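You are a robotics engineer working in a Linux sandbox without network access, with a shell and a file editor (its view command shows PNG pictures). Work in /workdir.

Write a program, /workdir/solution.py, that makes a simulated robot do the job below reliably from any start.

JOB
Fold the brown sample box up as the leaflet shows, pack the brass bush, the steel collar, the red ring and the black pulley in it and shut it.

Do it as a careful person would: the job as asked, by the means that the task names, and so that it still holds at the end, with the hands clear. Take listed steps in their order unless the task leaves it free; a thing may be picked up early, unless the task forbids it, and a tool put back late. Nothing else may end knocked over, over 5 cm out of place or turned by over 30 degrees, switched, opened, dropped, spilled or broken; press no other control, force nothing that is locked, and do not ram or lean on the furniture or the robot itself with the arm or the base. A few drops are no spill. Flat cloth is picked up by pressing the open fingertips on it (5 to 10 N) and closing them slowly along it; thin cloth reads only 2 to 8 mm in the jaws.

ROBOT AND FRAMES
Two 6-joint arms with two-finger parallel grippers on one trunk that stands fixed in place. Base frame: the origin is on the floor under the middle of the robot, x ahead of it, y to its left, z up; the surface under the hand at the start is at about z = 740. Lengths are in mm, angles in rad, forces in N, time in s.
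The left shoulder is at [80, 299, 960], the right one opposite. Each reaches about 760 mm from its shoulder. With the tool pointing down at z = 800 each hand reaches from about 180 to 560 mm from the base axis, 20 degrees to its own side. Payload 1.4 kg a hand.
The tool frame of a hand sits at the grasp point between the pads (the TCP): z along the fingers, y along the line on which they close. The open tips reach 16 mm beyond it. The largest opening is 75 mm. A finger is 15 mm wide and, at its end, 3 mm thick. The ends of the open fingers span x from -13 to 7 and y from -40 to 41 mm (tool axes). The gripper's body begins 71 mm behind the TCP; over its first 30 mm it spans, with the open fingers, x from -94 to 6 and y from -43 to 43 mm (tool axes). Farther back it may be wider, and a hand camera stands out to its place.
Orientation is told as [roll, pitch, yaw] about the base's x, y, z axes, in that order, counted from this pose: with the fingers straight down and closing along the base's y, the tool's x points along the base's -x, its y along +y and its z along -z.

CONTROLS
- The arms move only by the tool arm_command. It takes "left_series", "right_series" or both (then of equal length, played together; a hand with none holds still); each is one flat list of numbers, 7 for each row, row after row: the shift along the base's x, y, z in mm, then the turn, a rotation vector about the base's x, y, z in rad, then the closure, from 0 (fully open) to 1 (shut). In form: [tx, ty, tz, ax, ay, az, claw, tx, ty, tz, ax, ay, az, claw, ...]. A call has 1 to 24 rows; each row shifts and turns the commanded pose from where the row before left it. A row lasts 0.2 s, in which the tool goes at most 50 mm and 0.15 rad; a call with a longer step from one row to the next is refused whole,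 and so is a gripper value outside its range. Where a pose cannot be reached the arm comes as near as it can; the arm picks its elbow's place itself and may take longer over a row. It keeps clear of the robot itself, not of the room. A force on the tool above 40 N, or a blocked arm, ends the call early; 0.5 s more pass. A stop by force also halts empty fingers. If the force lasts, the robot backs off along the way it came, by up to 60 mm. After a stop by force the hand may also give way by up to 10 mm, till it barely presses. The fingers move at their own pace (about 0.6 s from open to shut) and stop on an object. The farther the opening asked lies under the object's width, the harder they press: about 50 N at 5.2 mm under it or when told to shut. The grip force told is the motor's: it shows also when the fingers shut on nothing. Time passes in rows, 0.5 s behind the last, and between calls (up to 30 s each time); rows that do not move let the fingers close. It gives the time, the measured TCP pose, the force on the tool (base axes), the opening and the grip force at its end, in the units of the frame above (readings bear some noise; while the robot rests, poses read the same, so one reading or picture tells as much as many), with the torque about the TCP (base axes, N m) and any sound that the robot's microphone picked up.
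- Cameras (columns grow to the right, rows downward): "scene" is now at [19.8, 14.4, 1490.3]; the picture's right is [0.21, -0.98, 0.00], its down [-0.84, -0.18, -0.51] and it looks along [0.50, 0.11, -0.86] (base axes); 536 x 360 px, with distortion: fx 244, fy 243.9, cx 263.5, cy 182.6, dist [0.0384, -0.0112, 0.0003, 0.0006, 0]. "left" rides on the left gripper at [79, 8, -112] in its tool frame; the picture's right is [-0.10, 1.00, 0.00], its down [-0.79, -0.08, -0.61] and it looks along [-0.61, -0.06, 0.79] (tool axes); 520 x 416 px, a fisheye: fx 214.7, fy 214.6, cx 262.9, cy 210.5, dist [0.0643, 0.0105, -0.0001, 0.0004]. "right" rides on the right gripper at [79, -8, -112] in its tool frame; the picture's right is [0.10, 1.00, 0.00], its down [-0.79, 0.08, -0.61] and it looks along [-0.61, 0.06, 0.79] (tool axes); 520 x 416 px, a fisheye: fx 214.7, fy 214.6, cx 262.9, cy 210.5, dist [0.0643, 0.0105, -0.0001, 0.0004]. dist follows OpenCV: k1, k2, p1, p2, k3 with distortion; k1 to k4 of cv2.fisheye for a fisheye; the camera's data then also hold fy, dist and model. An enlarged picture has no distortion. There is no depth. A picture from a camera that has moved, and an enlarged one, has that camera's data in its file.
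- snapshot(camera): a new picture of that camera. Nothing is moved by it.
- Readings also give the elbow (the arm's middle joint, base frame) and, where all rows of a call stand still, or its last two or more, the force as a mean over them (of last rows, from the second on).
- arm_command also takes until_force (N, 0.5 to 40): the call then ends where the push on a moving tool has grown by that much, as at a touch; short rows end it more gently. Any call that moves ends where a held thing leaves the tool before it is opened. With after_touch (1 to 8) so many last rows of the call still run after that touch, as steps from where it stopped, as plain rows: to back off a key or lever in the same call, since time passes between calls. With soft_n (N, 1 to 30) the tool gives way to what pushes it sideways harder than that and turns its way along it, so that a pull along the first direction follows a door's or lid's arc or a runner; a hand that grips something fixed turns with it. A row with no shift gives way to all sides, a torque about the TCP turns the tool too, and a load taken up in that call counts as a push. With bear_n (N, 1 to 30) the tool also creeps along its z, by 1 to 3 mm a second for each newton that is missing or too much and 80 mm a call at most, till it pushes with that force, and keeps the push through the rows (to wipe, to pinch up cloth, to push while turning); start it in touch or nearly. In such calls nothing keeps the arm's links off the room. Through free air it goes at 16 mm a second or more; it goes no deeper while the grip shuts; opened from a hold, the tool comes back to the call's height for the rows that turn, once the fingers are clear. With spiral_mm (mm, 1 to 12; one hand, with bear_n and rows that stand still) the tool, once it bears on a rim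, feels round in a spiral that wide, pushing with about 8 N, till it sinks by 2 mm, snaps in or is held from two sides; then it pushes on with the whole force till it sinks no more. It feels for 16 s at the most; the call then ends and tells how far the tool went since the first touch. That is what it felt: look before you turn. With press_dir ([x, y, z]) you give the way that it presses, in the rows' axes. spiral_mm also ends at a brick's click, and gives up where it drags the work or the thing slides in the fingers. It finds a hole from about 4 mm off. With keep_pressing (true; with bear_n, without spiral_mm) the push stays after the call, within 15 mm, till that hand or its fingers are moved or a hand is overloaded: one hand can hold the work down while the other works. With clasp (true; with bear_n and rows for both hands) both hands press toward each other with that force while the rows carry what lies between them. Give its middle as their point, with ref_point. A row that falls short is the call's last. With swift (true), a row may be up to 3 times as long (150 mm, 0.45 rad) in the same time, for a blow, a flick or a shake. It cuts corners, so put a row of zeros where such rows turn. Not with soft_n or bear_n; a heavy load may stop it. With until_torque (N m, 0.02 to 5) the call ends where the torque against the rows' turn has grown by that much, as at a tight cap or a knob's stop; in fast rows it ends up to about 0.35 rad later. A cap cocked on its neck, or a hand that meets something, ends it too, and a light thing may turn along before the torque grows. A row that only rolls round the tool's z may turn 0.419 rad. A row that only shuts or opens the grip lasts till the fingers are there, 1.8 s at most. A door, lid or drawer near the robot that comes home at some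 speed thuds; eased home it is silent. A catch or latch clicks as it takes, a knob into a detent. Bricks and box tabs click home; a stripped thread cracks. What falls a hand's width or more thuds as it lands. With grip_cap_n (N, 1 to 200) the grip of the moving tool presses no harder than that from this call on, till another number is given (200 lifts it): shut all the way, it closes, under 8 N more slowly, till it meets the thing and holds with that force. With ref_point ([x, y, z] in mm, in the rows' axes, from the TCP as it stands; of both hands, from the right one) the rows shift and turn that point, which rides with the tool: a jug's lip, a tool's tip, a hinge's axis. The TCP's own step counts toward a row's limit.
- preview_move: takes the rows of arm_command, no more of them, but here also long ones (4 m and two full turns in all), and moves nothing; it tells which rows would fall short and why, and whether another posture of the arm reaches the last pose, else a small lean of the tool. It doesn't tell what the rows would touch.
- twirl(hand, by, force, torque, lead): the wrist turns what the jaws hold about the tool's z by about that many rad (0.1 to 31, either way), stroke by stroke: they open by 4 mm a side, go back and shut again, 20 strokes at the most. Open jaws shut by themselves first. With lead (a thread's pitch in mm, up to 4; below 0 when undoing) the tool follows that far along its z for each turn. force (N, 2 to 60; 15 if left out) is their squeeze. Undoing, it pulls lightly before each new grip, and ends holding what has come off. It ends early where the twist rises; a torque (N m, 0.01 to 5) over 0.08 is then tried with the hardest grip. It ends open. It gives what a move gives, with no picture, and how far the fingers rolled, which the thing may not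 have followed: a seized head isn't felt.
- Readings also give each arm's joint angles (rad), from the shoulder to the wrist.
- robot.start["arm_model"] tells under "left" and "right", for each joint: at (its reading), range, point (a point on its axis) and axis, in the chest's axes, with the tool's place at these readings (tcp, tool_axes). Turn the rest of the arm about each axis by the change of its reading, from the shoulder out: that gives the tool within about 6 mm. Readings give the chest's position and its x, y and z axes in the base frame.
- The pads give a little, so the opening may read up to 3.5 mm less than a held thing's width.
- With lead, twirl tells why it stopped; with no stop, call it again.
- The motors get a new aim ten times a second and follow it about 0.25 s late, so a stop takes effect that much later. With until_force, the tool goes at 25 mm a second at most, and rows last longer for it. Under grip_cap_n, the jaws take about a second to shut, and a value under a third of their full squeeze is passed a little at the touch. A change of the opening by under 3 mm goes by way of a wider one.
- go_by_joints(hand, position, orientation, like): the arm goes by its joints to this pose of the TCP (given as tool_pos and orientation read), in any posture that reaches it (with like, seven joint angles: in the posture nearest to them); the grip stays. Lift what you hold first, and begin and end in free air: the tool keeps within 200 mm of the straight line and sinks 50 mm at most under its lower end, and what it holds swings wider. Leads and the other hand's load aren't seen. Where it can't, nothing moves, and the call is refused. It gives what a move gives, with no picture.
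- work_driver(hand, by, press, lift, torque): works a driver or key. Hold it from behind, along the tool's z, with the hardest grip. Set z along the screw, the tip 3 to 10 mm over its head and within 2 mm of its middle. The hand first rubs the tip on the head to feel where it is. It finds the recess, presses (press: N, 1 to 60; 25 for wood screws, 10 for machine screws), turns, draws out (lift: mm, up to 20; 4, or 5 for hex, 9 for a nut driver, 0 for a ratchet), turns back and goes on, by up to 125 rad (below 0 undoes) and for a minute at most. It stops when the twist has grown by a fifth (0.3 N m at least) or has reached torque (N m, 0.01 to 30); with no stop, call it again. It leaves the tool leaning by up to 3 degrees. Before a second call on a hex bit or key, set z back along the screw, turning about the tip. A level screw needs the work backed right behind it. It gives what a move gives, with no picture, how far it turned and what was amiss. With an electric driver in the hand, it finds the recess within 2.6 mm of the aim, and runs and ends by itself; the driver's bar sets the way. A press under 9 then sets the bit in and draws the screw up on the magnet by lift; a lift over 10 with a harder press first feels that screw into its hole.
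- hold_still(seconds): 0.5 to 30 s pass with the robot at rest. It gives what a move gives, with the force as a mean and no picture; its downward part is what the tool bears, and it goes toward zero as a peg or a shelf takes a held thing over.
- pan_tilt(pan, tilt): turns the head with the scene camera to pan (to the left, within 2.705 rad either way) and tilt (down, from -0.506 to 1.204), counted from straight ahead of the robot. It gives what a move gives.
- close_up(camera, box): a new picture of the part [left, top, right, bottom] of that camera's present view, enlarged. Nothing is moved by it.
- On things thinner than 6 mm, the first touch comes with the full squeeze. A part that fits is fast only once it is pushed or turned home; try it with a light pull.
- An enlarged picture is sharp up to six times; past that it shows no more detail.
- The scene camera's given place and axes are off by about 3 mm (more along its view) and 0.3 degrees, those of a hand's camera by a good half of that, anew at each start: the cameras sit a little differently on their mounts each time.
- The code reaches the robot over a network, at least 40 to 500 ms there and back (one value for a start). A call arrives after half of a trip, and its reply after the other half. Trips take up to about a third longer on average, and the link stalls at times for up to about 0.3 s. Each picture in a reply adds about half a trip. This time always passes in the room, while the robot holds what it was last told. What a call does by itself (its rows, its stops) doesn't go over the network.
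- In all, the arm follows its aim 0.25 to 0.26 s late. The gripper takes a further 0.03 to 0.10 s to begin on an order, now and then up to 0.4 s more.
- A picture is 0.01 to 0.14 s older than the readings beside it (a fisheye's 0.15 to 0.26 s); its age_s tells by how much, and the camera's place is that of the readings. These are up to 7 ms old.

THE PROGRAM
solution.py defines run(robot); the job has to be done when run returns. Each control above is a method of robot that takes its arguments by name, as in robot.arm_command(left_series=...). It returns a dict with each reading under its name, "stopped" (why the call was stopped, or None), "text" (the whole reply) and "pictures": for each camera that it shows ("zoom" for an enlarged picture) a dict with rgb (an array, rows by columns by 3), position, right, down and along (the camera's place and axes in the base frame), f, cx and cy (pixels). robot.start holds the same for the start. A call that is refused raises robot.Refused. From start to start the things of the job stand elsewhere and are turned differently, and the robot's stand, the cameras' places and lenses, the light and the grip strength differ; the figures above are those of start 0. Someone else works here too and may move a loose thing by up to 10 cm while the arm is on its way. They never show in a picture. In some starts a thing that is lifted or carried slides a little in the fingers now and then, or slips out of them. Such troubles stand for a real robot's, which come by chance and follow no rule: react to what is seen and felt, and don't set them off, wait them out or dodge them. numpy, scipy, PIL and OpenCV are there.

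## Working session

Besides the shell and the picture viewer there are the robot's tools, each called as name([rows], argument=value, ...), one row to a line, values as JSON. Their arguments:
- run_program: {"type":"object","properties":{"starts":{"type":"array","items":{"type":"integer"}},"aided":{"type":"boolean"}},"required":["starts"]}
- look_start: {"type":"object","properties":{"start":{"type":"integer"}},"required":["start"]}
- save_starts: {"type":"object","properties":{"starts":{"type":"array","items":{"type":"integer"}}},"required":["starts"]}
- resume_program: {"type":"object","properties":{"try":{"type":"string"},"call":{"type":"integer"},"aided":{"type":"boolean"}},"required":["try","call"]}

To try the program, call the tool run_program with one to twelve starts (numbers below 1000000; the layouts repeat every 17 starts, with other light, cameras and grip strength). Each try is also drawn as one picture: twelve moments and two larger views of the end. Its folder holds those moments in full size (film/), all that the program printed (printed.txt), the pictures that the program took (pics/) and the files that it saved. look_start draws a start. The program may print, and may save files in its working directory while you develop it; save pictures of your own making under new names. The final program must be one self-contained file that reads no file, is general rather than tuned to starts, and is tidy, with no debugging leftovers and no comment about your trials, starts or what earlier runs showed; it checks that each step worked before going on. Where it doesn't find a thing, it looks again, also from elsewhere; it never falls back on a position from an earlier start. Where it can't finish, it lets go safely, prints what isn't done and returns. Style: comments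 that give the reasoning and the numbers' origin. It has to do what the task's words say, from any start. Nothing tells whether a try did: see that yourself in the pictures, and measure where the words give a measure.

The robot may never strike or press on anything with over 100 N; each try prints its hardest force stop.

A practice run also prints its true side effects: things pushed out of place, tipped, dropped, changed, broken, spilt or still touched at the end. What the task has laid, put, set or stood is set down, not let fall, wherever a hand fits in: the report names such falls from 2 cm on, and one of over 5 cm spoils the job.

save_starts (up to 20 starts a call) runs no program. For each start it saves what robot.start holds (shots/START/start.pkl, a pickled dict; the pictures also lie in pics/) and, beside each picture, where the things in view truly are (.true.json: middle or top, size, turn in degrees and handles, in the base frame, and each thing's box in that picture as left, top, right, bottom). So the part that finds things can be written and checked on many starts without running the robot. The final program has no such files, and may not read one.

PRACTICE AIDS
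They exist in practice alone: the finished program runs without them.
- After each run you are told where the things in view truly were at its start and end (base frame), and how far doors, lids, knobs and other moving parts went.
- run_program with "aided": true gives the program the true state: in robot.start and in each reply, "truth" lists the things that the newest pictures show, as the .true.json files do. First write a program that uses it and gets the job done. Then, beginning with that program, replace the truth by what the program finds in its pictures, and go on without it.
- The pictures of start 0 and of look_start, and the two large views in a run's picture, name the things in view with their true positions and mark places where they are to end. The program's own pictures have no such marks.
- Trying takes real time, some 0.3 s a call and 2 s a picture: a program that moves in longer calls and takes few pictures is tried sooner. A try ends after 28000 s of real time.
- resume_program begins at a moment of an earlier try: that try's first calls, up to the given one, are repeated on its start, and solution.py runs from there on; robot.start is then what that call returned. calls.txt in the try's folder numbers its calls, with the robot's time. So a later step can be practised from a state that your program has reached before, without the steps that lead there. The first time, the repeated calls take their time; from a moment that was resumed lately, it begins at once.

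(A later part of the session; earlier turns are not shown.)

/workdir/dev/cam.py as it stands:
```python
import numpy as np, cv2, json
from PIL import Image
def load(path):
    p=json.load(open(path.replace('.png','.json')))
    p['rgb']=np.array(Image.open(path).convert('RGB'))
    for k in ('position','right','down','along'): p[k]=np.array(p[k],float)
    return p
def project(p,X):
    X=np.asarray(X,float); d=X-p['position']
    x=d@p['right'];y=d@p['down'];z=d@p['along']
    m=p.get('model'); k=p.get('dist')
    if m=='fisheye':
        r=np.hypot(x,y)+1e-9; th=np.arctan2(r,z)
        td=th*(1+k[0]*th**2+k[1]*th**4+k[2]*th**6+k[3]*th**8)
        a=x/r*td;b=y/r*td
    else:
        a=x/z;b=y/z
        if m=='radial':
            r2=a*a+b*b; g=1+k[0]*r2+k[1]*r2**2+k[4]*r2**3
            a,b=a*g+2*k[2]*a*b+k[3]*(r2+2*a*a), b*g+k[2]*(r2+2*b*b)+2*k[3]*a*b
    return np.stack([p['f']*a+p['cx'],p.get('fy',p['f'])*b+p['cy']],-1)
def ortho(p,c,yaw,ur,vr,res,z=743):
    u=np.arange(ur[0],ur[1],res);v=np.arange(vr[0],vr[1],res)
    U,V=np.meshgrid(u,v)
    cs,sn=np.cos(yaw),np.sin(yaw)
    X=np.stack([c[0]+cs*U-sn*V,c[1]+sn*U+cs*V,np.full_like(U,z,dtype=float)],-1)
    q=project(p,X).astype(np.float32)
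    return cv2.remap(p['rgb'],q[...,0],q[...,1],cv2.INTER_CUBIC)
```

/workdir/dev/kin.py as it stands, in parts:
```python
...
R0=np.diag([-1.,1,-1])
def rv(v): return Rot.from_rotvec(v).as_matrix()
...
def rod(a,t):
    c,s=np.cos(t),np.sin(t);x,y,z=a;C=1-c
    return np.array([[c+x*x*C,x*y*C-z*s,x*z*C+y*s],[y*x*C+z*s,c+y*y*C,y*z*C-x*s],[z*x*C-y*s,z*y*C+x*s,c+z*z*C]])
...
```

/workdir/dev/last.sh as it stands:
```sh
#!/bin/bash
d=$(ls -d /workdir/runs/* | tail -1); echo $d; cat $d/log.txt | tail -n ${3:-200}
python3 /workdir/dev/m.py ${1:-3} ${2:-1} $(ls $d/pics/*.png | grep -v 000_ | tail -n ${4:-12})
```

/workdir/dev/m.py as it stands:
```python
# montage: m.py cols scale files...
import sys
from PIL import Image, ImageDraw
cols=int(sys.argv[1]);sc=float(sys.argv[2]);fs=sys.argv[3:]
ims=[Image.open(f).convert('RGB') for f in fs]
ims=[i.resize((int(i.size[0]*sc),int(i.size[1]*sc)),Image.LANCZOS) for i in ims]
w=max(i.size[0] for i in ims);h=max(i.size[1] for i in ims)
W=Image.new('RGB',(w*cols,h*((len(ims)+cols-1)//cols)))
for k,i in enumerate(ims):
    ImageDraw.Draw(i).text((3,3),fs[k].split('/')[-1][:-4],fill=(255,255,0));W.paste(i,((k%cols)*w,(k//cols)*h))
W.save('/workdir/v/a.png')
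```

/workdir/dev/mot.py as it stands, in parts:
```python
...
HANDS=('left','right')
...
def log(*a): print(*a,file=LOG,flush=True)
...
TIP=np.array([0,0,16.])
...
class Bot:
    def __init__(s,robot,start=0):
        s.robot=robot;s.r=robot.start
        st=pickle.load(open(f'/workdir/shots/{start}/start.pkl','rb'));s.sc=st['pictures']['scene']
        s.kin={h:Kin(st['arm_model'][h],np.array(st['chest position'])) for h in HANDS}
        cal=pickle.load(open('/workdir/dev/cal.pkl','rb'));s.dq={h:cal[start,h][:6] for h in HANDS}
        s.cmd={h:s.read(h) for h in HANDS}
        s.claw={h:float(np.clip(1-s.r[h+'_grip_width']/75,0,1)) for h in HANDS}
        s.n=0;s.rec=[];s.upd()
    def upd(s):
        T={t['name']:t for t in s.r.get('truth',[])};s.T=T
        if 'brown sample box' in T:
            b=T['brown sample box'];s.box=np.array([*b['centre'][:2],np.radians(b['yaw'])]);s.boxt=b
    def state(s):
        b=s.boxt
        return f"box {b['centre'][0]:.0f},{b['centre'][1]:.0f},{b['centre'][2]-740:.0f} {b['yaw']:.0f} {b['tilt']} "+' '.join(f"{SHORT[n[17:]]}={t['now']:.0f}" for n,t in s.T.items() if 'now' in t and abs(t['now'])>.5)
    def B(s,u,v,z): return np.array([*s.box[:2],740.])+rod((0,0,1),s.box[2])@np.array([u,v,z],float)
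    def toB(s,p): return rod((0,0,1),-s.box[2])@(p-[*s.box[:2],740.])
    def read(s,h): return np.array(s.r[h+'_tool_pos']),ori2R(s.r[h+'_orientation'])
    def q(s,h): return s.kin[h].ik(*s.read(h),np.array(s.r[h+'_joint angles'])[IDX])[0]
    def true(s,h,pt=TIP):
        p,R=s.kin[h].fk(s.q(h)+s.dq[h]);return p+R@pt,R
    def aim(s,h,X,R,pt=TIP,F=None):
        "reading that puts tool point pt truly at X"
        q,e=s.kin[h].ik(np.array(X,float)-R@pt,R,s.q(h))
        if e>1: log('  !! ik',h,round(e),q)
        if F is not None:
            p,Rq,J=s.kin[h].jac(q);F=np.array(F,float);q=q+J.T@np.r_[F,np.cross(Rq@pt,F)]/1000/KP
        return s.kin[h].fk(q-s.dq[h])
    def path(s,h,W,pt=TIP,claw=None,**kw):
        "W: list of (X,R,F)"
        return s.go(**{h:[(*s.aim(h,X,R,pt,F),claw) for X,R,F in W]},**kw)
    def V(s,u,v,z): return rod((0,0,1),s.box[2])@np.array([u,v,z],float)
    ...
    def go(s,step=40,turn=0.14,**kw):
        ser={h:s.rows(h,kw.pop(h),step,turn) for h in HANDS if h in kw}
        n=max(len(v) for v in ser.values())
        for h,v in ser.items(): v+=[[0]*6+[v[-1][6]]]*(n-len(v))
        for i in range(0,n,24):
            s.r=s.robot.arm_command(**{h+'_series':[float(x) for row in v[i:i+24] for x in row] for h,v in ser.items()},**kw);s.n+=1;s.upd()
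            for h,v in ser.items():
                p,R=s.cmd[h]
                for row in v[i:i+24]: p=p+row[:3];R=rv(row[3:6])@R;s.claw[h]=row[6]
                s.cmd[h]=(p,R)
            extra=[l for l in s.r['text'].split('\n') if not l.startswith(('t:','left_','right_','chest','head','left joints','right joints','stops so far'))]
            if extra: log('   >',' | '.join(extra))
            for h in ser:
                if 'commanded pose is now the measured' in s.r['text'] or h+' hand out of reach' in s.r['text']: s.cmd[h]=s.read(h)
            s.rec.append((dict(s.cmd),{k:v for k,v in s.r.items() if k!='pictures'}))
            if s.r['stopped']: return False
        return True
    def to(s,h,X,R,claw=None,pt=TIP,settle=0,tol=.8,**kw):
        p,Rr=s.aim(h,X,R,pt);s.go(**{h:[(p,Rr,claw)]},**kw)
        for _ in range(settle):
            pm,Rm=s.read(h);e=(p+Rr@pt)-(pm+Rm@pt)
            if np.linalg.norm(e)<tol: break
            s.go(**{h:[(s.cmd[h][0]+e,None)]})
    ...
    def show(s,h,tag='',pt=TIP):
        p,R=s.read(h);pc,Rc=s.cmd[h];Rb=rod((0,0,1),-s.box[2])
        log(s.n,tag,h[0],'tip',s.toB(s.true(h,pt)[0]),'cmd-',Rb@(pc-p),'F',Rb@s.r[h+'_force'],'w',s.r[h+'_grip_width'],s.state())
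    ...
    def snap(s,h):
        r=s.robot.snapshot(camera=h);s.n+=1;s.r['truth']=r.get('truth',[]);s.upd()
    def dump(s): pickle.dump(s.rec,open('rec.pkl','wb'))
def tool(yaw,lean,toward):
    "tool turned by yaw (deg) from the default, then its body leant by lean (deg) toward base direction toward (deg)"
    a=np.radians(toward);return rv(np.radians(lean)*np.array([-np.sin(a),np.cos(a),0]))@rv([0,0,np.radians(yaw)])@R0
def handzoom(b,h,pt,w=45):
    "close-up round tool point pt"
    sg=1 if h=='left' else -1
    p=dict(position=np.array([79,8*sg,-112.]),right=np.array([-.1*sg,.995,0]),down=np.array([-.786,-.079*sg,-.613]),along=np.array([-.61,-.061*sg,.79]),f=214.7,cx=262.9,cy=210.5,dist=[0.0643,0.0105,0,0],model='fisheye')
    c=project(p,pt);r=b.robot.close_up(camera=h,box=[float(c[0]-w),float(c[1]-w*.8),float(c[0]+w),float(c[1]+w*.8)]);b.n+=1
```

```bash
cd /workdir; cat > solution.py <<'E'
import numpy as np, os, sys, pickle
sys.path.insert(0,'/workdir/dev')
from mot import *
Z=np.array([0,0,1.]);rad=np.radians
def drag(b,tgt,pts={'left':(0,-90),'right':(0,180)}):
    Rs={'left':tool(0,20,90),'right':tool(0,20,-90)};s0=b.box.copy()
    def P(pose,h,z): return np.array([*pose[:2],740+z])+rod((0,0,1),pose[2])@[*pts[h],0]
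    b.go(**{h:[(*b.aim(h,P(s0,h,70),Rs[h]),1),(*b.aim(h,P(s0,h,18),Rs[h]),1)] for h in HANDS})
    b.go(**{h:[b.aim(h,P(s0,h,3),Rs[h],TIP,-6*Z)] for h in HANDS},step=4)
    def F(h):
        d=P(tgt,h,0)-P(s0,h,0);return 3.5*d/np.linalg.norm(d)-6*Z
    b.go(**{h:[b.aim(h,P(s0+(tgt-s0)*t,h,3),Rs[h],TIP,F(h)) for t in np.linspace(0,1,8)] for h in HANDS},step=15)
    b.go(**{h:[b.aim(h,P(tgt,h,3),Rs[h],TIP,-4*Z),b.aim(h,P(tgt,h,70),Rs[h])] for h in HANDS},step=15)
def run(robot):
    b=Bot(robot);B=b.B;V=b.V
    drag(b,np.array([390,110,np.pi]));b.snap('left');log(b.state())
    h='left';hinge=np.array([-91.5,-30,0]);out=np.array([-1.,0,0]);o=V(*out);L=48
    Rh=tool(0,40,-90);H=B(-30,10,3)
    def fold(lean):
        Rf=rv(rad(lean)*np.cross(Z,o))@rv(rad(30)*V(-1,0,0)*-1)@rv([0,0,b.box[2]-np.pi*1.5])@R0
        return Rf,np.array([6,37.5*np.sign(Rf[:,1]@o),16])
    P=lambda r,z:B(*(hinge+out*r+Z*z))
    Rf,pt=fold(8)
    b.to(h,P(L+6,60),Rf,0,pt)
    b.to('right',H+57*Z,Rh,1);b.to('right',H+10*Z,Rh,settle=2)
    b.path('right',[(H,Rh,-3*Z),(H,Rh,-20*Z)],step=5);b.snap('left');b.show('right','hold')
    def both(X,F): b.go(left=[b.aim(h,X,Rf,pt,F)],right=[b.aim('right',H,Rh,TIP,-20*Z-.5*np.array([F[0],F[1],0]))],step=6)
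    def info(z0):
        p=b.toB(b.true(h,pt)[0])-hinge;F=-np.array(b.r[h+'_force']);a=np.arctan2(p[2]-z0,p@out);c,s=np.cos(a),np.sin(a)
        return np.hypot(p@out,p[2]-z0),np.degrees(a),-F@(c*o+s*Z),F@(c*Z-s*o),b.T['brown sample box left side']['now']
    for lean,N,A in ((8,8,(0,2,4,6,8,10,6,3,0)),(14,8,(0,2,4,6,9,12,15,18,22,26,30,35,40,45,50))):
        Rf,pt=fold(lean)
        b.to(h,P(L+6,10),Rf,0,pt,settle=2)
        b.path(h,[(P(L+6,2),Rf,-4*Z)],pt,step=3)
        z0=b.toB(b.true(h,pt)[0])[2]
        both(P(L,z0),-5*o-3.5*Z);both(P(L,z0),-N*o-2*Z)
        r0=(b.toB(b.true(h,pt)[0])-hinge)@out;log('lean',lean,'z0',round(z0,1),'r0',round(r0,1),b.state());res=[]
        for a in A:
            c,s=np.cos(rad(a)),np.sin(rad(a));T=min(6,.6*a)
            both(P(r0*c,z0+r0*s),-N*(c*o+s*Z)+T*(c*Z-s*o));i=info(z0);res.append('%d:(%.1f,%.1f|%.1f,%.1f|%.1f)'%(a,*i))
            if i[0]<L-10: break
        log(' '.join(res));log(b.state())
        a=rad(i[1]);both(P((r0+2)*np.cos(a),z0+r0*np.sin(a)),0*Z);both(P(L+12,z0+r0*np.sin(a)+3),0*Z);b.snap('left');log('released',b.state())
E
python3 - <<'E'
import sys;sys.path.insert(0,'/workdir/dev')
from kin import *
o=np.array([1.,0,0]);Z=np.array([0,0,1.])
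Rf=rv(np.radians(8)*np.cross(Z,o))@rv(np.radians(30)*-o)@rv([0,0,-np.pi*.5])@R0;print(Rf.round(2))
E
```

```text
[[-0.07  0.99 -0.12]
 [ 0.87  0.   -0.5 ]
 [-0.5  -0.14 -0.86]]
```

run_program(starts=[0], aided=true)

```text
start 0: the program ran to its end; ended at 57 s after 33 calls; force stops 0; side effects: sample box is still touched; picture: runs/015_start0/film.png
truly, at the start (base frame, mm): brown sample box middle [463.0, 143.0, 741.0], turned 170.0 degrees; brass bush middle [308.0, 502.0, 750.0], turned 49.0 degrees; brown sample box inside top [463.0, 141.0, 743.0], turned 170.0 degrees; steel collar middle [524.0, -161.0, 748.0], turned 71.0 degrees; red ring middle [423.0, -233.0, 749.0], turned 56.0 degrees; black pulley middle [324.0, 431.0, 749.0], turned 2.0 degrees; brown sample box right lid wing middle [325.0, -35.0, 741.0], turned to 0.0 degrees (shut 90.0, open 0.0); brown sample box right front ear middle [367.0, 264.0, 741.0], turned to -0.0 degrees (shut 90.0, open 0.0); brown sample box right back ear middle [332.0, 64.0, 741.0], turned to 0.0 degrees (shut 90.0, open 0.0); brown sample box right side middle [349.0, 163.0, 741.0], turned to 0.0 degrees (shut 90.0, open 0.0); brown sample box lid middle [429.0, -50.0, 741.0], turned to 0.0 degrees (shut 90.0, open 0.0); brown sample box lid flap middle [413.0, -140.0, 741.0], turned to 0.0 degrees (shut 90.0, open 0.0); brown sample box wall top middle [485.0, 269.0, 741.0], turned to -0.0 degrees (shut 90.0, open 0.0); brown sample box front wall middle [480.0, 242.0, 741.0], turned to -0.0 degrees (shut 90.0, open 0.0); brown sample box inner wall middle [490.0, 296.0, 741.0], turned to 0.0 degrees (shut 90.0, open 0.0); brown sample box back wall middle [446.0, 44.0, 741.0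], turned to -0.0 degrees (shut 90.0, open 0.0)
truly, at the end (base frame, mm): brown sample box middle [402.0, 116.0, 741.0], turned 176.0 degrees; brass bush middle [308.0, 502.0, 750.0], turned 49.0 degrees; brown sample box inside top [402.0, 114.0, 743.0], turned 176.0 degrees; steel collar middle [524.0, -161.0, 748.0], turned 71.0 degrees; black pulley middle [324.0, 431.0, 749.0], turned 2.0 degrees; brown sample box left side middle [517.0, 108.0, 742.0], turned to 0.6 degrees (shut 90.0, open 0.0); brown sample box left front ear middle [524.0, 211.0, 742.0], turned to 0.1 degrees (shut 90.0, open 0.0); brown sample box back wall middle [396.0, 15.0, 741.0], turned to 0.1 degrees (shut 90.0, open 0.0); brown sample box left back ear middle [511.0, 8.0, 742.0], turned to 0.1 degrees (shut 90.0, open 0.0); brown sample box front wall middle [408.0, 216.0, 742.0], turned to 0.0 degrees (shut 90.0, open 0.0); brown sample box right side middle [286.0, 123.0, 742.0], turned to 0.1 degrees (shut 90.0, open 0.0); brown sample box wall top middle [410.0, 244.0, 742.0], turned to 0.1 degrees (shut 90.0, open 0.0); brown sample box right back ear middle [280.0, 23.0, 742.0], turned to 0.0 degrees (shut 90.0, open 0.0); brown sample box lid middle [390.0, -80.0, 742.0], turned to -0.1 degrees (shut 90.0, open 0.0); brown sample box inner wall middle [412.0, 270.0, 742.0], turned to 0.0 degrees (shut 90.0, open 0.0); brown sample box right front ear middle [293.0, 225.0, 742.0], turned to 0.1 degrees (shut 90.0, open 0.0)
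truly, parts that move: brown sample box right lid wing turns from 90 (shut) to 0 (open) degrees: 0 at the start, 0 to 0.2 on the way, 0.2 at the end; brown sample box right front ear turns from 90 (shut) to 0 (open) degrees: -0 at the start, -0 to 0.1 on the way, 0.1 at the end; brown sample box right back ear turns from 90 (shut) to 0 (open) degrees: 0 at the start, 0 to 0 on the way, 0 at the end; brown sample box right side turns from 90 (shut) to 0 (open) degrees: 0 at the start, 0 to 0.1 on the way, 0.1 at the end; brown sample box lid turns from 90 (shut) to 0 (open) degrees: 0 at the start, -0.1 to 0.1 on the way, -0.1 at the end; brown sample box lid flap turns from 90 (shut) to 0 (open) degrees: 0 at the start, 0 to 0.2 on the way, 0.2 at the end; brown sample box wall top turns from 90 (shut) to 0 (open) degrees: -0 at the start, -0 to 0.1 on the way, 0.1 at the end; brown sample box front wall turns from 90 (shut) to 0 (open) degrees: -0 at the start, -0 to -0 on the way, 0 at the end
```

```bash
cd /workdir; dev/last.sh 3 1
```

```text
/workdir/runs/015_start0
box 402,115,2 176 0 
13 hold r tip [-24.6  16.5  -3.1] cmd- [ 36.7  67.3 -97.5] F [ 1.9  1.  19.4] w 0.0 box 402,116,1 176 0 
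lean 8 z0 0.3 r0 37.8 box 402,116,1 176 0 
0:(37.9,-0.3|7.0,-0.3|0.0)
box 402,116,1 176 0 
released box 402,116,1 176 0 
lean 14 z0 0.1 r0 36.9 box 402,116,1 176 0 
0:(37.1,0.7|9.7,-0.3|0.3)
box 402,116,1 176 0 
released box 402,116,1 176 0 s-=1
```

View /workdir/v/a.png

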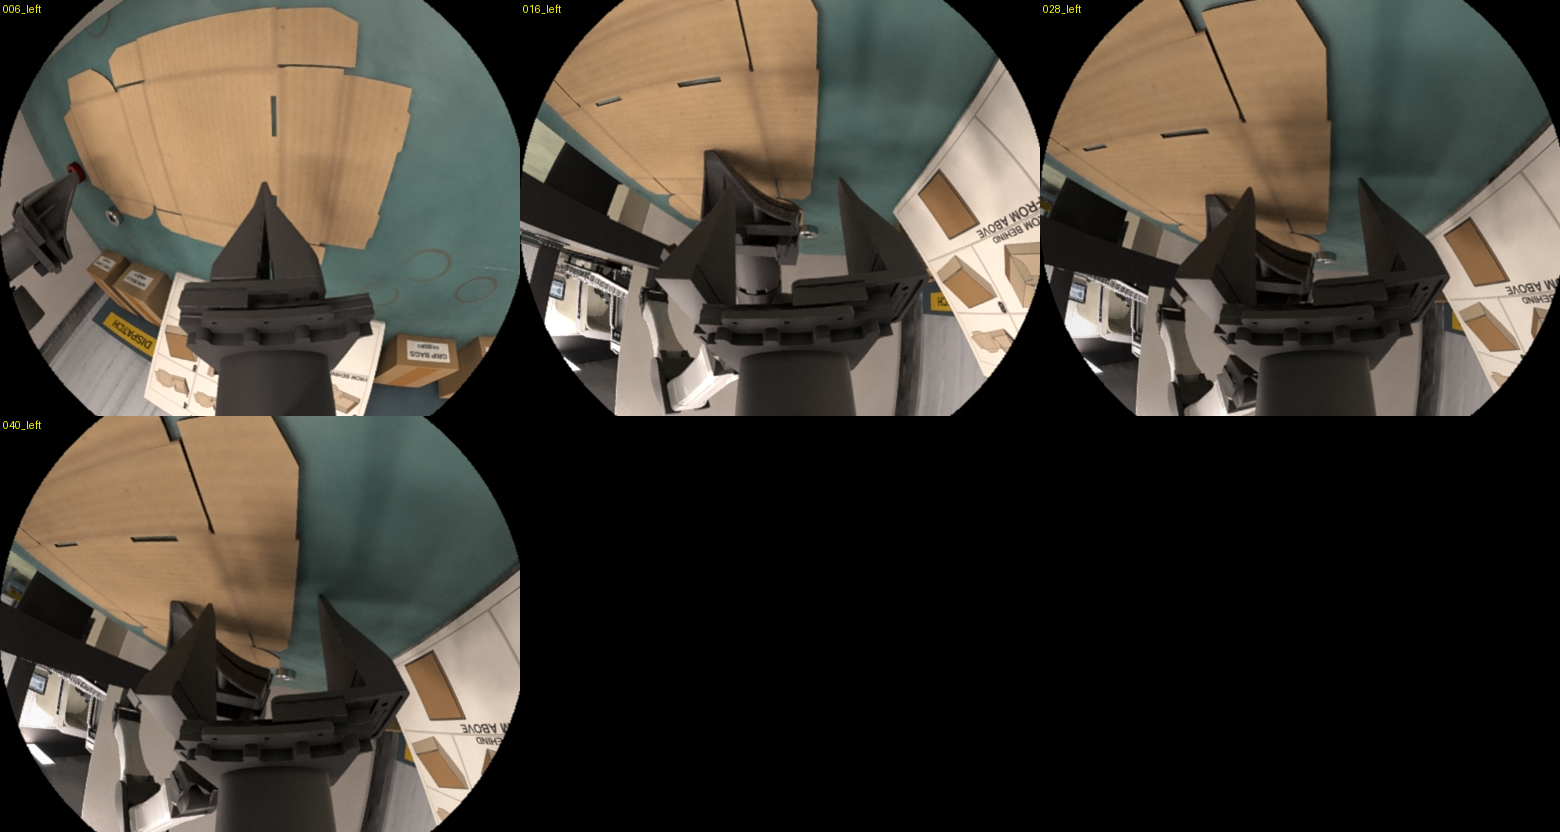

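View /workdir/runs/015_start0/film.png

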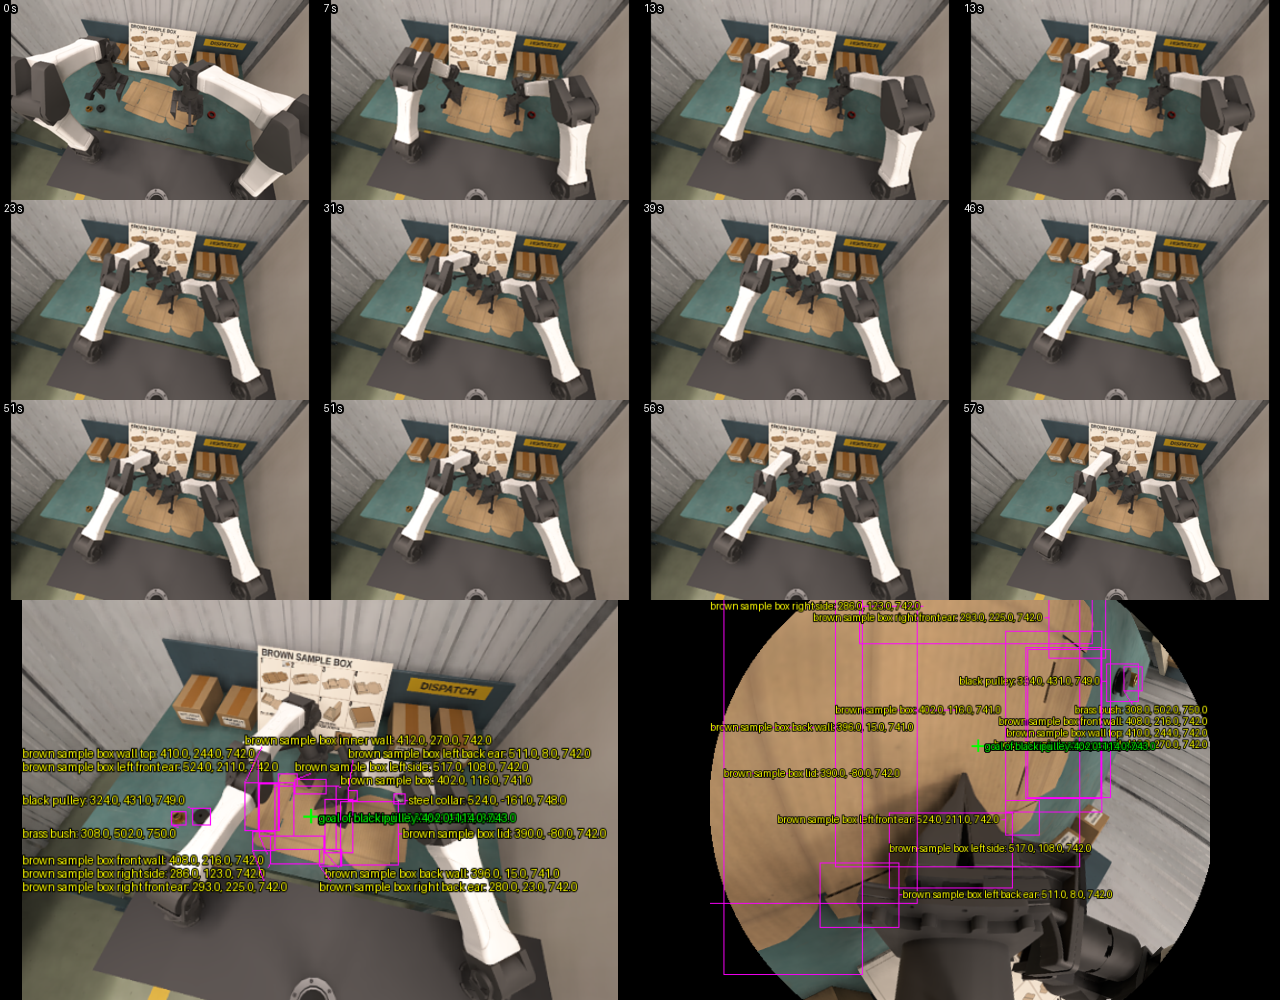

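```bash
cd /workdir; sed -i 's/if i\[0\]<L-10: break/if i[0]<r0-10: break/; s/log(.lean.,lean,.z0./handzoom(b,h,pt);log("lean",lean,"z0"/' solution.py; grep -n handzoom solution.py | cut -c1-150
```

```text
37:        r0=(b.toB(b.true(h,pt)[0])-hinge)@out;handzoom(b,h,pt);log("lean",lean,"z0",round(z0,1),'r0',round(r0,1),b.state());res=[]
```

run_program(starts=[0], aided=true)

```text
start 0: the program ran to its end; ended at 77 s after 56 calls; force stops 0; side effects: sample box is still touched; picture: runs/016_start0/film.png
truly, at the start (base frame, mm): brown sample box middle [463.0, 143.0, 741.0], turned 170.0 degrees; brass bush middle [308.0, 502.0, 750.0], turned 49.0 degrees; brown sample box inside top [463.0, 141.0, 743.0], turned 170.0 degrees; steel collar middle [524.0, -161.0, 748.0], turned 71.0 degrees; red ring middle [423.0, -233.0, 749.0], turned 56.0 degrees; black pulley middle [324.0, 431.0, 749.0], turned 2.0 degrees; brown sample box right lid wing middle [325.0, -35.0, 741.0], turned to 0.0 degrees (shut 90.0, open 0.0); brown sample box right front ear middle [367.0, 264.0, 741.0], turned to -0.0 degrees (shut 90.0, open 0.0); brown sample box right back ear middle [332.0, 64.0, 741.0], turned to 0.0 degrees (shut 90.0, open 0.0); brown sample box right side middle [349.0, 163.0, 741.0], turned to 0.0 degrees (shut 90.0, open 0.0); brown sample box lid middle [429.0, -50.0, 741.0], turned to 0.0 degrees (shut 90.0, open 0.0); brown sample box lid flap middle [413.0, -140.0, 741.0], turned to 0.0 degrees (shut 90.0, open 0.0); brown sample box wall top middle [485.0, 269.0, 741.0], turned to -0.0 degrees (shut 90.0, open 0.0); brown sample box front wall middle [480.0, 242.0, 741.0], turned to -0.0 degrees (shut 90.0, open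 0.0); brown sample box inner wall middle [490.0, 296.0, 741.0], turned to 0.0 degrees (shut 90.0, open 0.0); brown sample box back wall middle [446.0, 44.0, 741.0], turned to -0.0 degrees (shut 90.0, open 0.0)
truly, at the end (base frame, mm): brown sample box middle [400.0, 116.0, 741.0], turned 177.0 degrees; brass bush middle [308.0, 502.0, 750.0], turned 49.0 degrees; brown sample box inside top [400.0, 114.0, 743.0], turned 177.0 degrees; steel collar middle [524.0, -161.0, 748.0], turned 71.0 degrees; black pulley middle [324.0, 431.0, 749.0], turned 2.0 degrees; brown sample box left side middle [515.0, 109.0, 747.0], turned to 12.2 degrees (shut 90.0, open 0.0); brown sample box left front ear middle [521.0, 211.0, 747.0], turned to 0.1 degrees (shut 90.0, open 0.0); brown sample box back wall middle [394.0, 15.0, 741.0], turned to 0.1 degrees (shut 90.0, open 0.0); brown sample box left back ear middle [509.0, 9.0, 747.0], turned to 0.0 degrees (shut 90.0, open 0.0); brown sample box front wall middle [406.0, 216.0, 742.0], turned to 0.0 degrees (shut 90.0, open 0.0); brown sample box right side middle [285.0, 123.0, 742.0], turned to 0.1 degrees (shut 90.0, open 0.0); brown sample box wall top middle [408.0, 244.0, 742.0], turned to 0.1 degrees (shut 90.0, open 0.0); brown sample box right back ear middle [279.0, 22.0, 742.0], turned to 0.1 degrees (shut 90.0, open 0.0); brown sample box lid middle [389.0, -80.0, 742.0], turned to -0.1 degrees (shut 90.0, open 0.0); brown sample box inner wall middle [409.0, 271.0, 742.0], turned to 0.0 degrees (shut 90.0, open 0.0); brown sample box left lid wing middle [494.0, -89.0, 742.0], turned to 0.3 degrees (shut 90.0, open 0.0)
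truly, parts that move: brown sample box right lid wing turns from 90 (shut) to 0 (open) degrees: 0 at the start, 0 to 0.1 on the way, 0.1 at the end; brown sample box right front ear turns from 90 (shut) to 0 (open) degrees: -0 at the start, -0 to 0.1 on the way, 0.1 at the end; brown sample box right back ear turns from 90 (shut) to 0 (open) degrees: 0 at the start, 0 to 0.1 on the way, 0.1 at the end; brown sample box right side turns from 90 (shut) to 0 (open) degrees: 0 at the start, 0 to 0.1 on the way, 0.1 at the end; brown sample box lid turns from 90 (shut) to 0 (open) degrees: 0 at the start, -0.1 to 0.1 on the way, -0.1 at the end; brown sample box lid flap turns from 90 (shut) to 0 (open) degrees: 0 at the start, 0 to 0.2 on the way, 0.2 at the end; brown sample box wall top turns from 90 (shut) to 0 (open) degrees: -0 at the start, -0 to 0.1 on the way, 0.1 at the end; brown sample box front wall turns from 90 (shut) to 0 (open) degrees: -0 at the start, -0 to -0 on the way, 0 at the end
```

```bash
cd /workdir; dev/last.sh 4 .7 200 4
```

```text
/workdir/runs/016_start0
box 401,115,2 176 0 
12 hold r tip [-26.2  16.3  -3. ] cmd- [ 38.2  66.5 -97.3] F [-0.1  0.1 20.5] w 0.0 box 401,115,1 176 0 
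lean 8 z0 -0.1 r0 38.1 box 401,115,1 176 0 
0:(38.5,0.9|10.6,-0.6|0.0) 2:(38.4,2.3|7.8,1.0|1.2) 4:(38.1,4.6|5.0,1.0|3.5) 6:(38.9,9.9|10.5,3.6|6.6) 8:(38.9,13.8|7.7,3.1|9.5) 10:(39.2,16.5|6.3,3.9|11.9) 6:(38.8,15.1|6.2,3.3|11.7) 3:(38.4,9.4|5.8,2.1|7.5) 0:(37.6,2.5|4.2,0.5|2.5)
box 401,115,1 176 0 s-=2
released box 401,115,1 176 0 s-=1
lean 14 z0 0.1 r0 37.3 box 401,115,1 176 0 s-=1
0:(37.4,0.4|9.4,0.1|1.2) 2:(37.0,1.5|6.3,1.4|2.2) 4:(37.1,1.9|5.4,1.4|2.2) 6:(38.0,7.2|11.4,3.7|5.0) 9:(37.7,13.1|6.5,4.5|9.9) 12:(38.1,18.2|7.5,4.8|13.5) 15:(37.7,19.1|7.3,5.3|14.5) 18:(38.2,19.6|10.9,7.2|14.6) 22:(38.0,20.5|9.3,7.3|15.6) 26:(37.5,22.7|8.7,5.3|17.3) 30:(37.3,23.7|8.7,6.5|18.3) 35:(37.6,27.6|9.2,5.9|21.7) 40:(38.0,30.4|9.6,6.1|23.9) 45:(39.4,34.6|8.6,6.9|28.2) 50:(39.9,38.5|11.1,8.0|31.4)
box 400,116,1 177 0 s-=31
released box 400,116,1 177 0 s-=12
```

View /workdir/v/a.png

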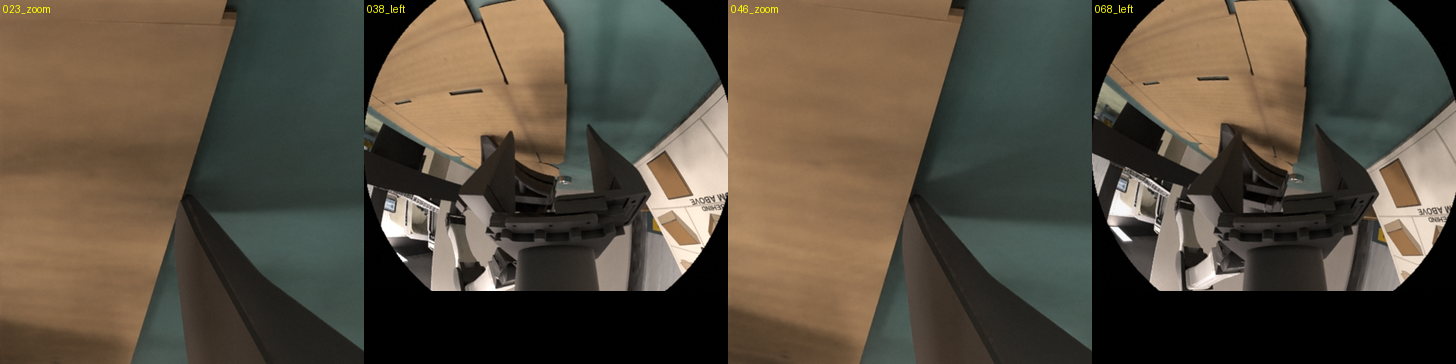

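```bash
cd /workdir
python3 - <<'E'
import re
s=open('/workdir/dev/mot.py').read()
s=s.replace("        s.n=0;s.rec=[];s.upd()\n","""        s.n=0;s.rec=[]
        if s.r['t']>0.5:
            import glob
            best=(1e9,)
            for f in sorted(glob.glob('/workdir/runs/*/cmd.pkl'))[-25:]:
                for c,cl,r,box in pickle.load(open(f,'rb')):
                    d=abs(r['t']-s.r['t'])*.2+sum(np.linalg.norm(np.array(r[h+'_tool_pos'])-s.r[h+'_tool_pos']) for h in HANDS)
                    if d<best[0]: best=(d,c,cl,box)
            log('resumed',best[0]);s.cmd,s.claw,s.box=best[1:]
        s.T={};s.upd()
""")
s=s.replace("T={t['name']:t for t in s.r.get('truth',[])};s.T=T","T={t['name']:t for t in s.r.get('truth',[])};s.T.update(T)")
s=s.replace("s.rec.append((dict(s.cmd),{k:v for k,v in s.r.items() if k!='pictures'}))","s.rec.append((dict(s.cmd),dict(s.claw),{k:v for k,v in s.r.items() if k not in('pictures','text','truth')},s.box));pickle.dump(s.rec,open('cmd.pkl','wb'))")
open('/workdir/dev/mot.py','w').write(s)
s=open('/workdir/solution.py').read()
s=s.replace("for lean,N,A in ((8,8,(0,2,4,6,8,10,6,3,0)),(14,8,(0,2,4,6,9,12,15,18,22,26,30,35,40,45,50))):","for lean,N,A in ((8,8,(0,3,6,10,15,20,30,40,50,60,70,80)),):")
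s=s.replace("T=min(6,.6*a)","T=min(6+.04*a,.6*a)").replace("handzoom(b,h,pt);","")
s+='''    log('call',b.n,b.r['t'])
    b.to(h,P(60,70),Rf,0,pt);Rf,_=fold(15);pt=np.array([3,0,16.]);b.to(h,P(55,70),Rf,1,pt);b.to(h,P(52,25),Rf,1,pt)
    name='brown sample box left side';now=lambda:b.T[name]['now']
    def arc(a,T,off=4):
        c,s=np.cos(rad(a)),np.sin(rad(a));both(P(36*c+off*s,1.5+36*s-off*c),T*(c*Z-s*o))
    for tgt,hold in ((90,0),(90,10),(120,0),(120,0),(150,0)):
        a0=now();res=[]
        for a in np.linspace(a0,tgt,5):
            arc(a,min(10,.3*(a-a0)));i=info(0);res.append('%d:(%.1f,%.1f|%.1f,%.1f|%.1f)'%(a,*i))
        T=10
        for k in range(4):
            if now()>tgt-3: break
            T+=.25*(tgt-now());arc(tgt,T);i=info(0);res.append('T%d:(%.1f,%.1f|%.1f,%.1f|%.1f)'%(T,*i))
        if hold: robot.hold_still(seconds=hold)
        b.snap('left');log(' '.join(res));log('top',b.state())
        for a in np.linspace(tgt,a0,4): arc(a,0,10)
        b.snap('left');log('released',b.state())
'''
open('/workdir/solution.py','w').write(s)
E
```

```text
(no output)
```

run_program(starts=[0], aided=true)

```text
start 0: the program ran to its end; ended at 292 s after 134 calls; force stops 11, the hardest at 40 N; side effects: sample box is still touched; sample box left side is still touched; picture: runs/017_start0/film.png
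truly, at the start (base frame, mm): brown sample box middle [463.0, 143.0, 741.0], turned 170.0 degrees; brass bush middle [308.0, 502.0, 750.0], turned 49.0 degrees; brown sample box inside top [463.0, 141.0, 743.0], turned 170.0 degrees; steel collar middle [524.0, -161.0, 748.0], turned 71.0 degrees; red ring middle [423.0, -233.0, 749.0], turned 56.0 degrees; black pulley middle [324.0, 431.0, 749.0], turned 2.0 degrees; brown sample box right lid wing middle [325.0, -35.0, 741.0], turned to 0.0 degrees (shut 90.0, open 0.0); brown sample box right front ear middle [367.0, 264.0, 741.0], turned to -0.0 degrees (shut 90.0, open 0.0); brown sample box right back ear middle [332.0, 64.0, 741.0], turned to 0.0 degrees (shut 90.0, open 0.0); brown sample box right side middle [349.0, 163.0, 741.0], turned to 0.0 degrees (shut 90.0, open 0.0); brown sample box lid middle [429.0, -50.0, 741.0], turned to 0.0 degrees (shut 90.0, open 0.0); brown sample box lid flap middle [413.0, -140.0, 741.0], turned to 0.0 degrees (shut 90.0, open 0.0); brown sample box wall top middle [485.0, 269.0, 741.0], turned to -0.0 degrees (shut 90.0, open 0.0); brown sample box front wall middle [480.0, 242.0, 741.0], turned to -0.0 degrees (shut 90.0, open 0.0); brown sample box inner wall middle [490.0, 296.0, 741.0], turned to 0.0 degrees (shut 90.0, open 0.0); brown sample box back wall middle [446.0, 44.0, 741.0], turned to -0.0 degrees (shut 90.0, open 0.0)
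truly, at the end (base frame, mm): brown sample box middle [453.0, 133.0, 741.0], turned 162.0 degrees; brass bush middle [308.0, 502.0, 750.0], turned 49.0 degrees; brown sample box inside top [452.0, 132.0, 743.0], turned 162.0 degrees; black pulley middle [324.0, 431.0, 749.0], turned 2.0 degrees; brown sample box left side middle [563.0, 98.0, 744.0], turned to 6.1 degrees (shut 90.0, open 0.0); brown sample box back wall middle [422.0, 37.0, 741.0], turned to 0.0 degrees (shut 90.0, open 0.0); brown sample box left front ear middle [594.0, 196.0, 744.0], turned to -0.0 degrees (shut 90.0, open 0.0); brown sample box front wall middle [483.0, 229.0, 742.0], turned to 0.1 degrees (shut 90.0, open 0.0); brown sample box right side middle [343.0, 168.0, 742.0], turned to 0.2 degrees (shut 90.0, open 0.0); brown sample box left back ear middle [533.0, 3.0, 744.0], turned to 0.2 degrees (shut 90.0, open 0.0); brown sample box wall top middle [491.0, 255.0, 742.0], turned to -0.0 degrees (shut 90.0, open 0.0); brown sample box right back ear middle [313.0, 72.0, 742.0], turned to 0.9 degrees (shut 90.0, open 0.0); brown sample box inner wall middle [500.0, 281.0, 742.0], turned to 0.0 degrees (shut 90.0, open 0.0); brown sample box lid middle [394.0, -54.0, 742.0], turned to -0.0 degrees (shut 90.0, open 0.0); brown sample box right front ear middle [374.0, 266.0, 742.0], turned to 0.7 degrees (shut 90.0, open 0.0); brown sample box left lid wing middle [493.0, -89.0, 742.0], turned to 0.3 degrees (shut 90.0, open 0.0)
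truly, parts that move: brown sample box right lid wing turns from 90 (shut) to 0 (open) degrees: 0 at the start, 0 to 0.2 on the way, 0.2 at the end; brown sample box right front ear turns from 90 (shut) to 0 (open) degrees: -0 at the start, -0 to 0.8 on the way, 0.7 at the end; brown sample box right back ear turns from 90 (shut) to 0 (open) degrees: 0 at the start, 0 to 1 on the way, 0.9 at the end; brown sample box right side turns from 90 (shut) to 0 (open) degrees: 0 at the start, -0.1 to 0.4 on the way, 0.2 at the end; brown sample box lid turns from 90 (shut) to 0 (open) degrees: 0 at the start, -0.3 to 0.1 on the way, -0 at the end; brown sample box lid flap turns from 90 (shut) to 0 (open) degrees: 0 at the start, 0 to 0.2 on the way, 0.2 at the end; brown sample box wall top turns from 90 (shut) to 0 (open) degrees: -0 at the start, -0.1 to 0.1 on the way, -0 at the end; brown sample box front wall turns from 90 (shut) to 0 (open) degrees: -0 at the start, -0 to 0.6 on the way, 0.1 at the end
```

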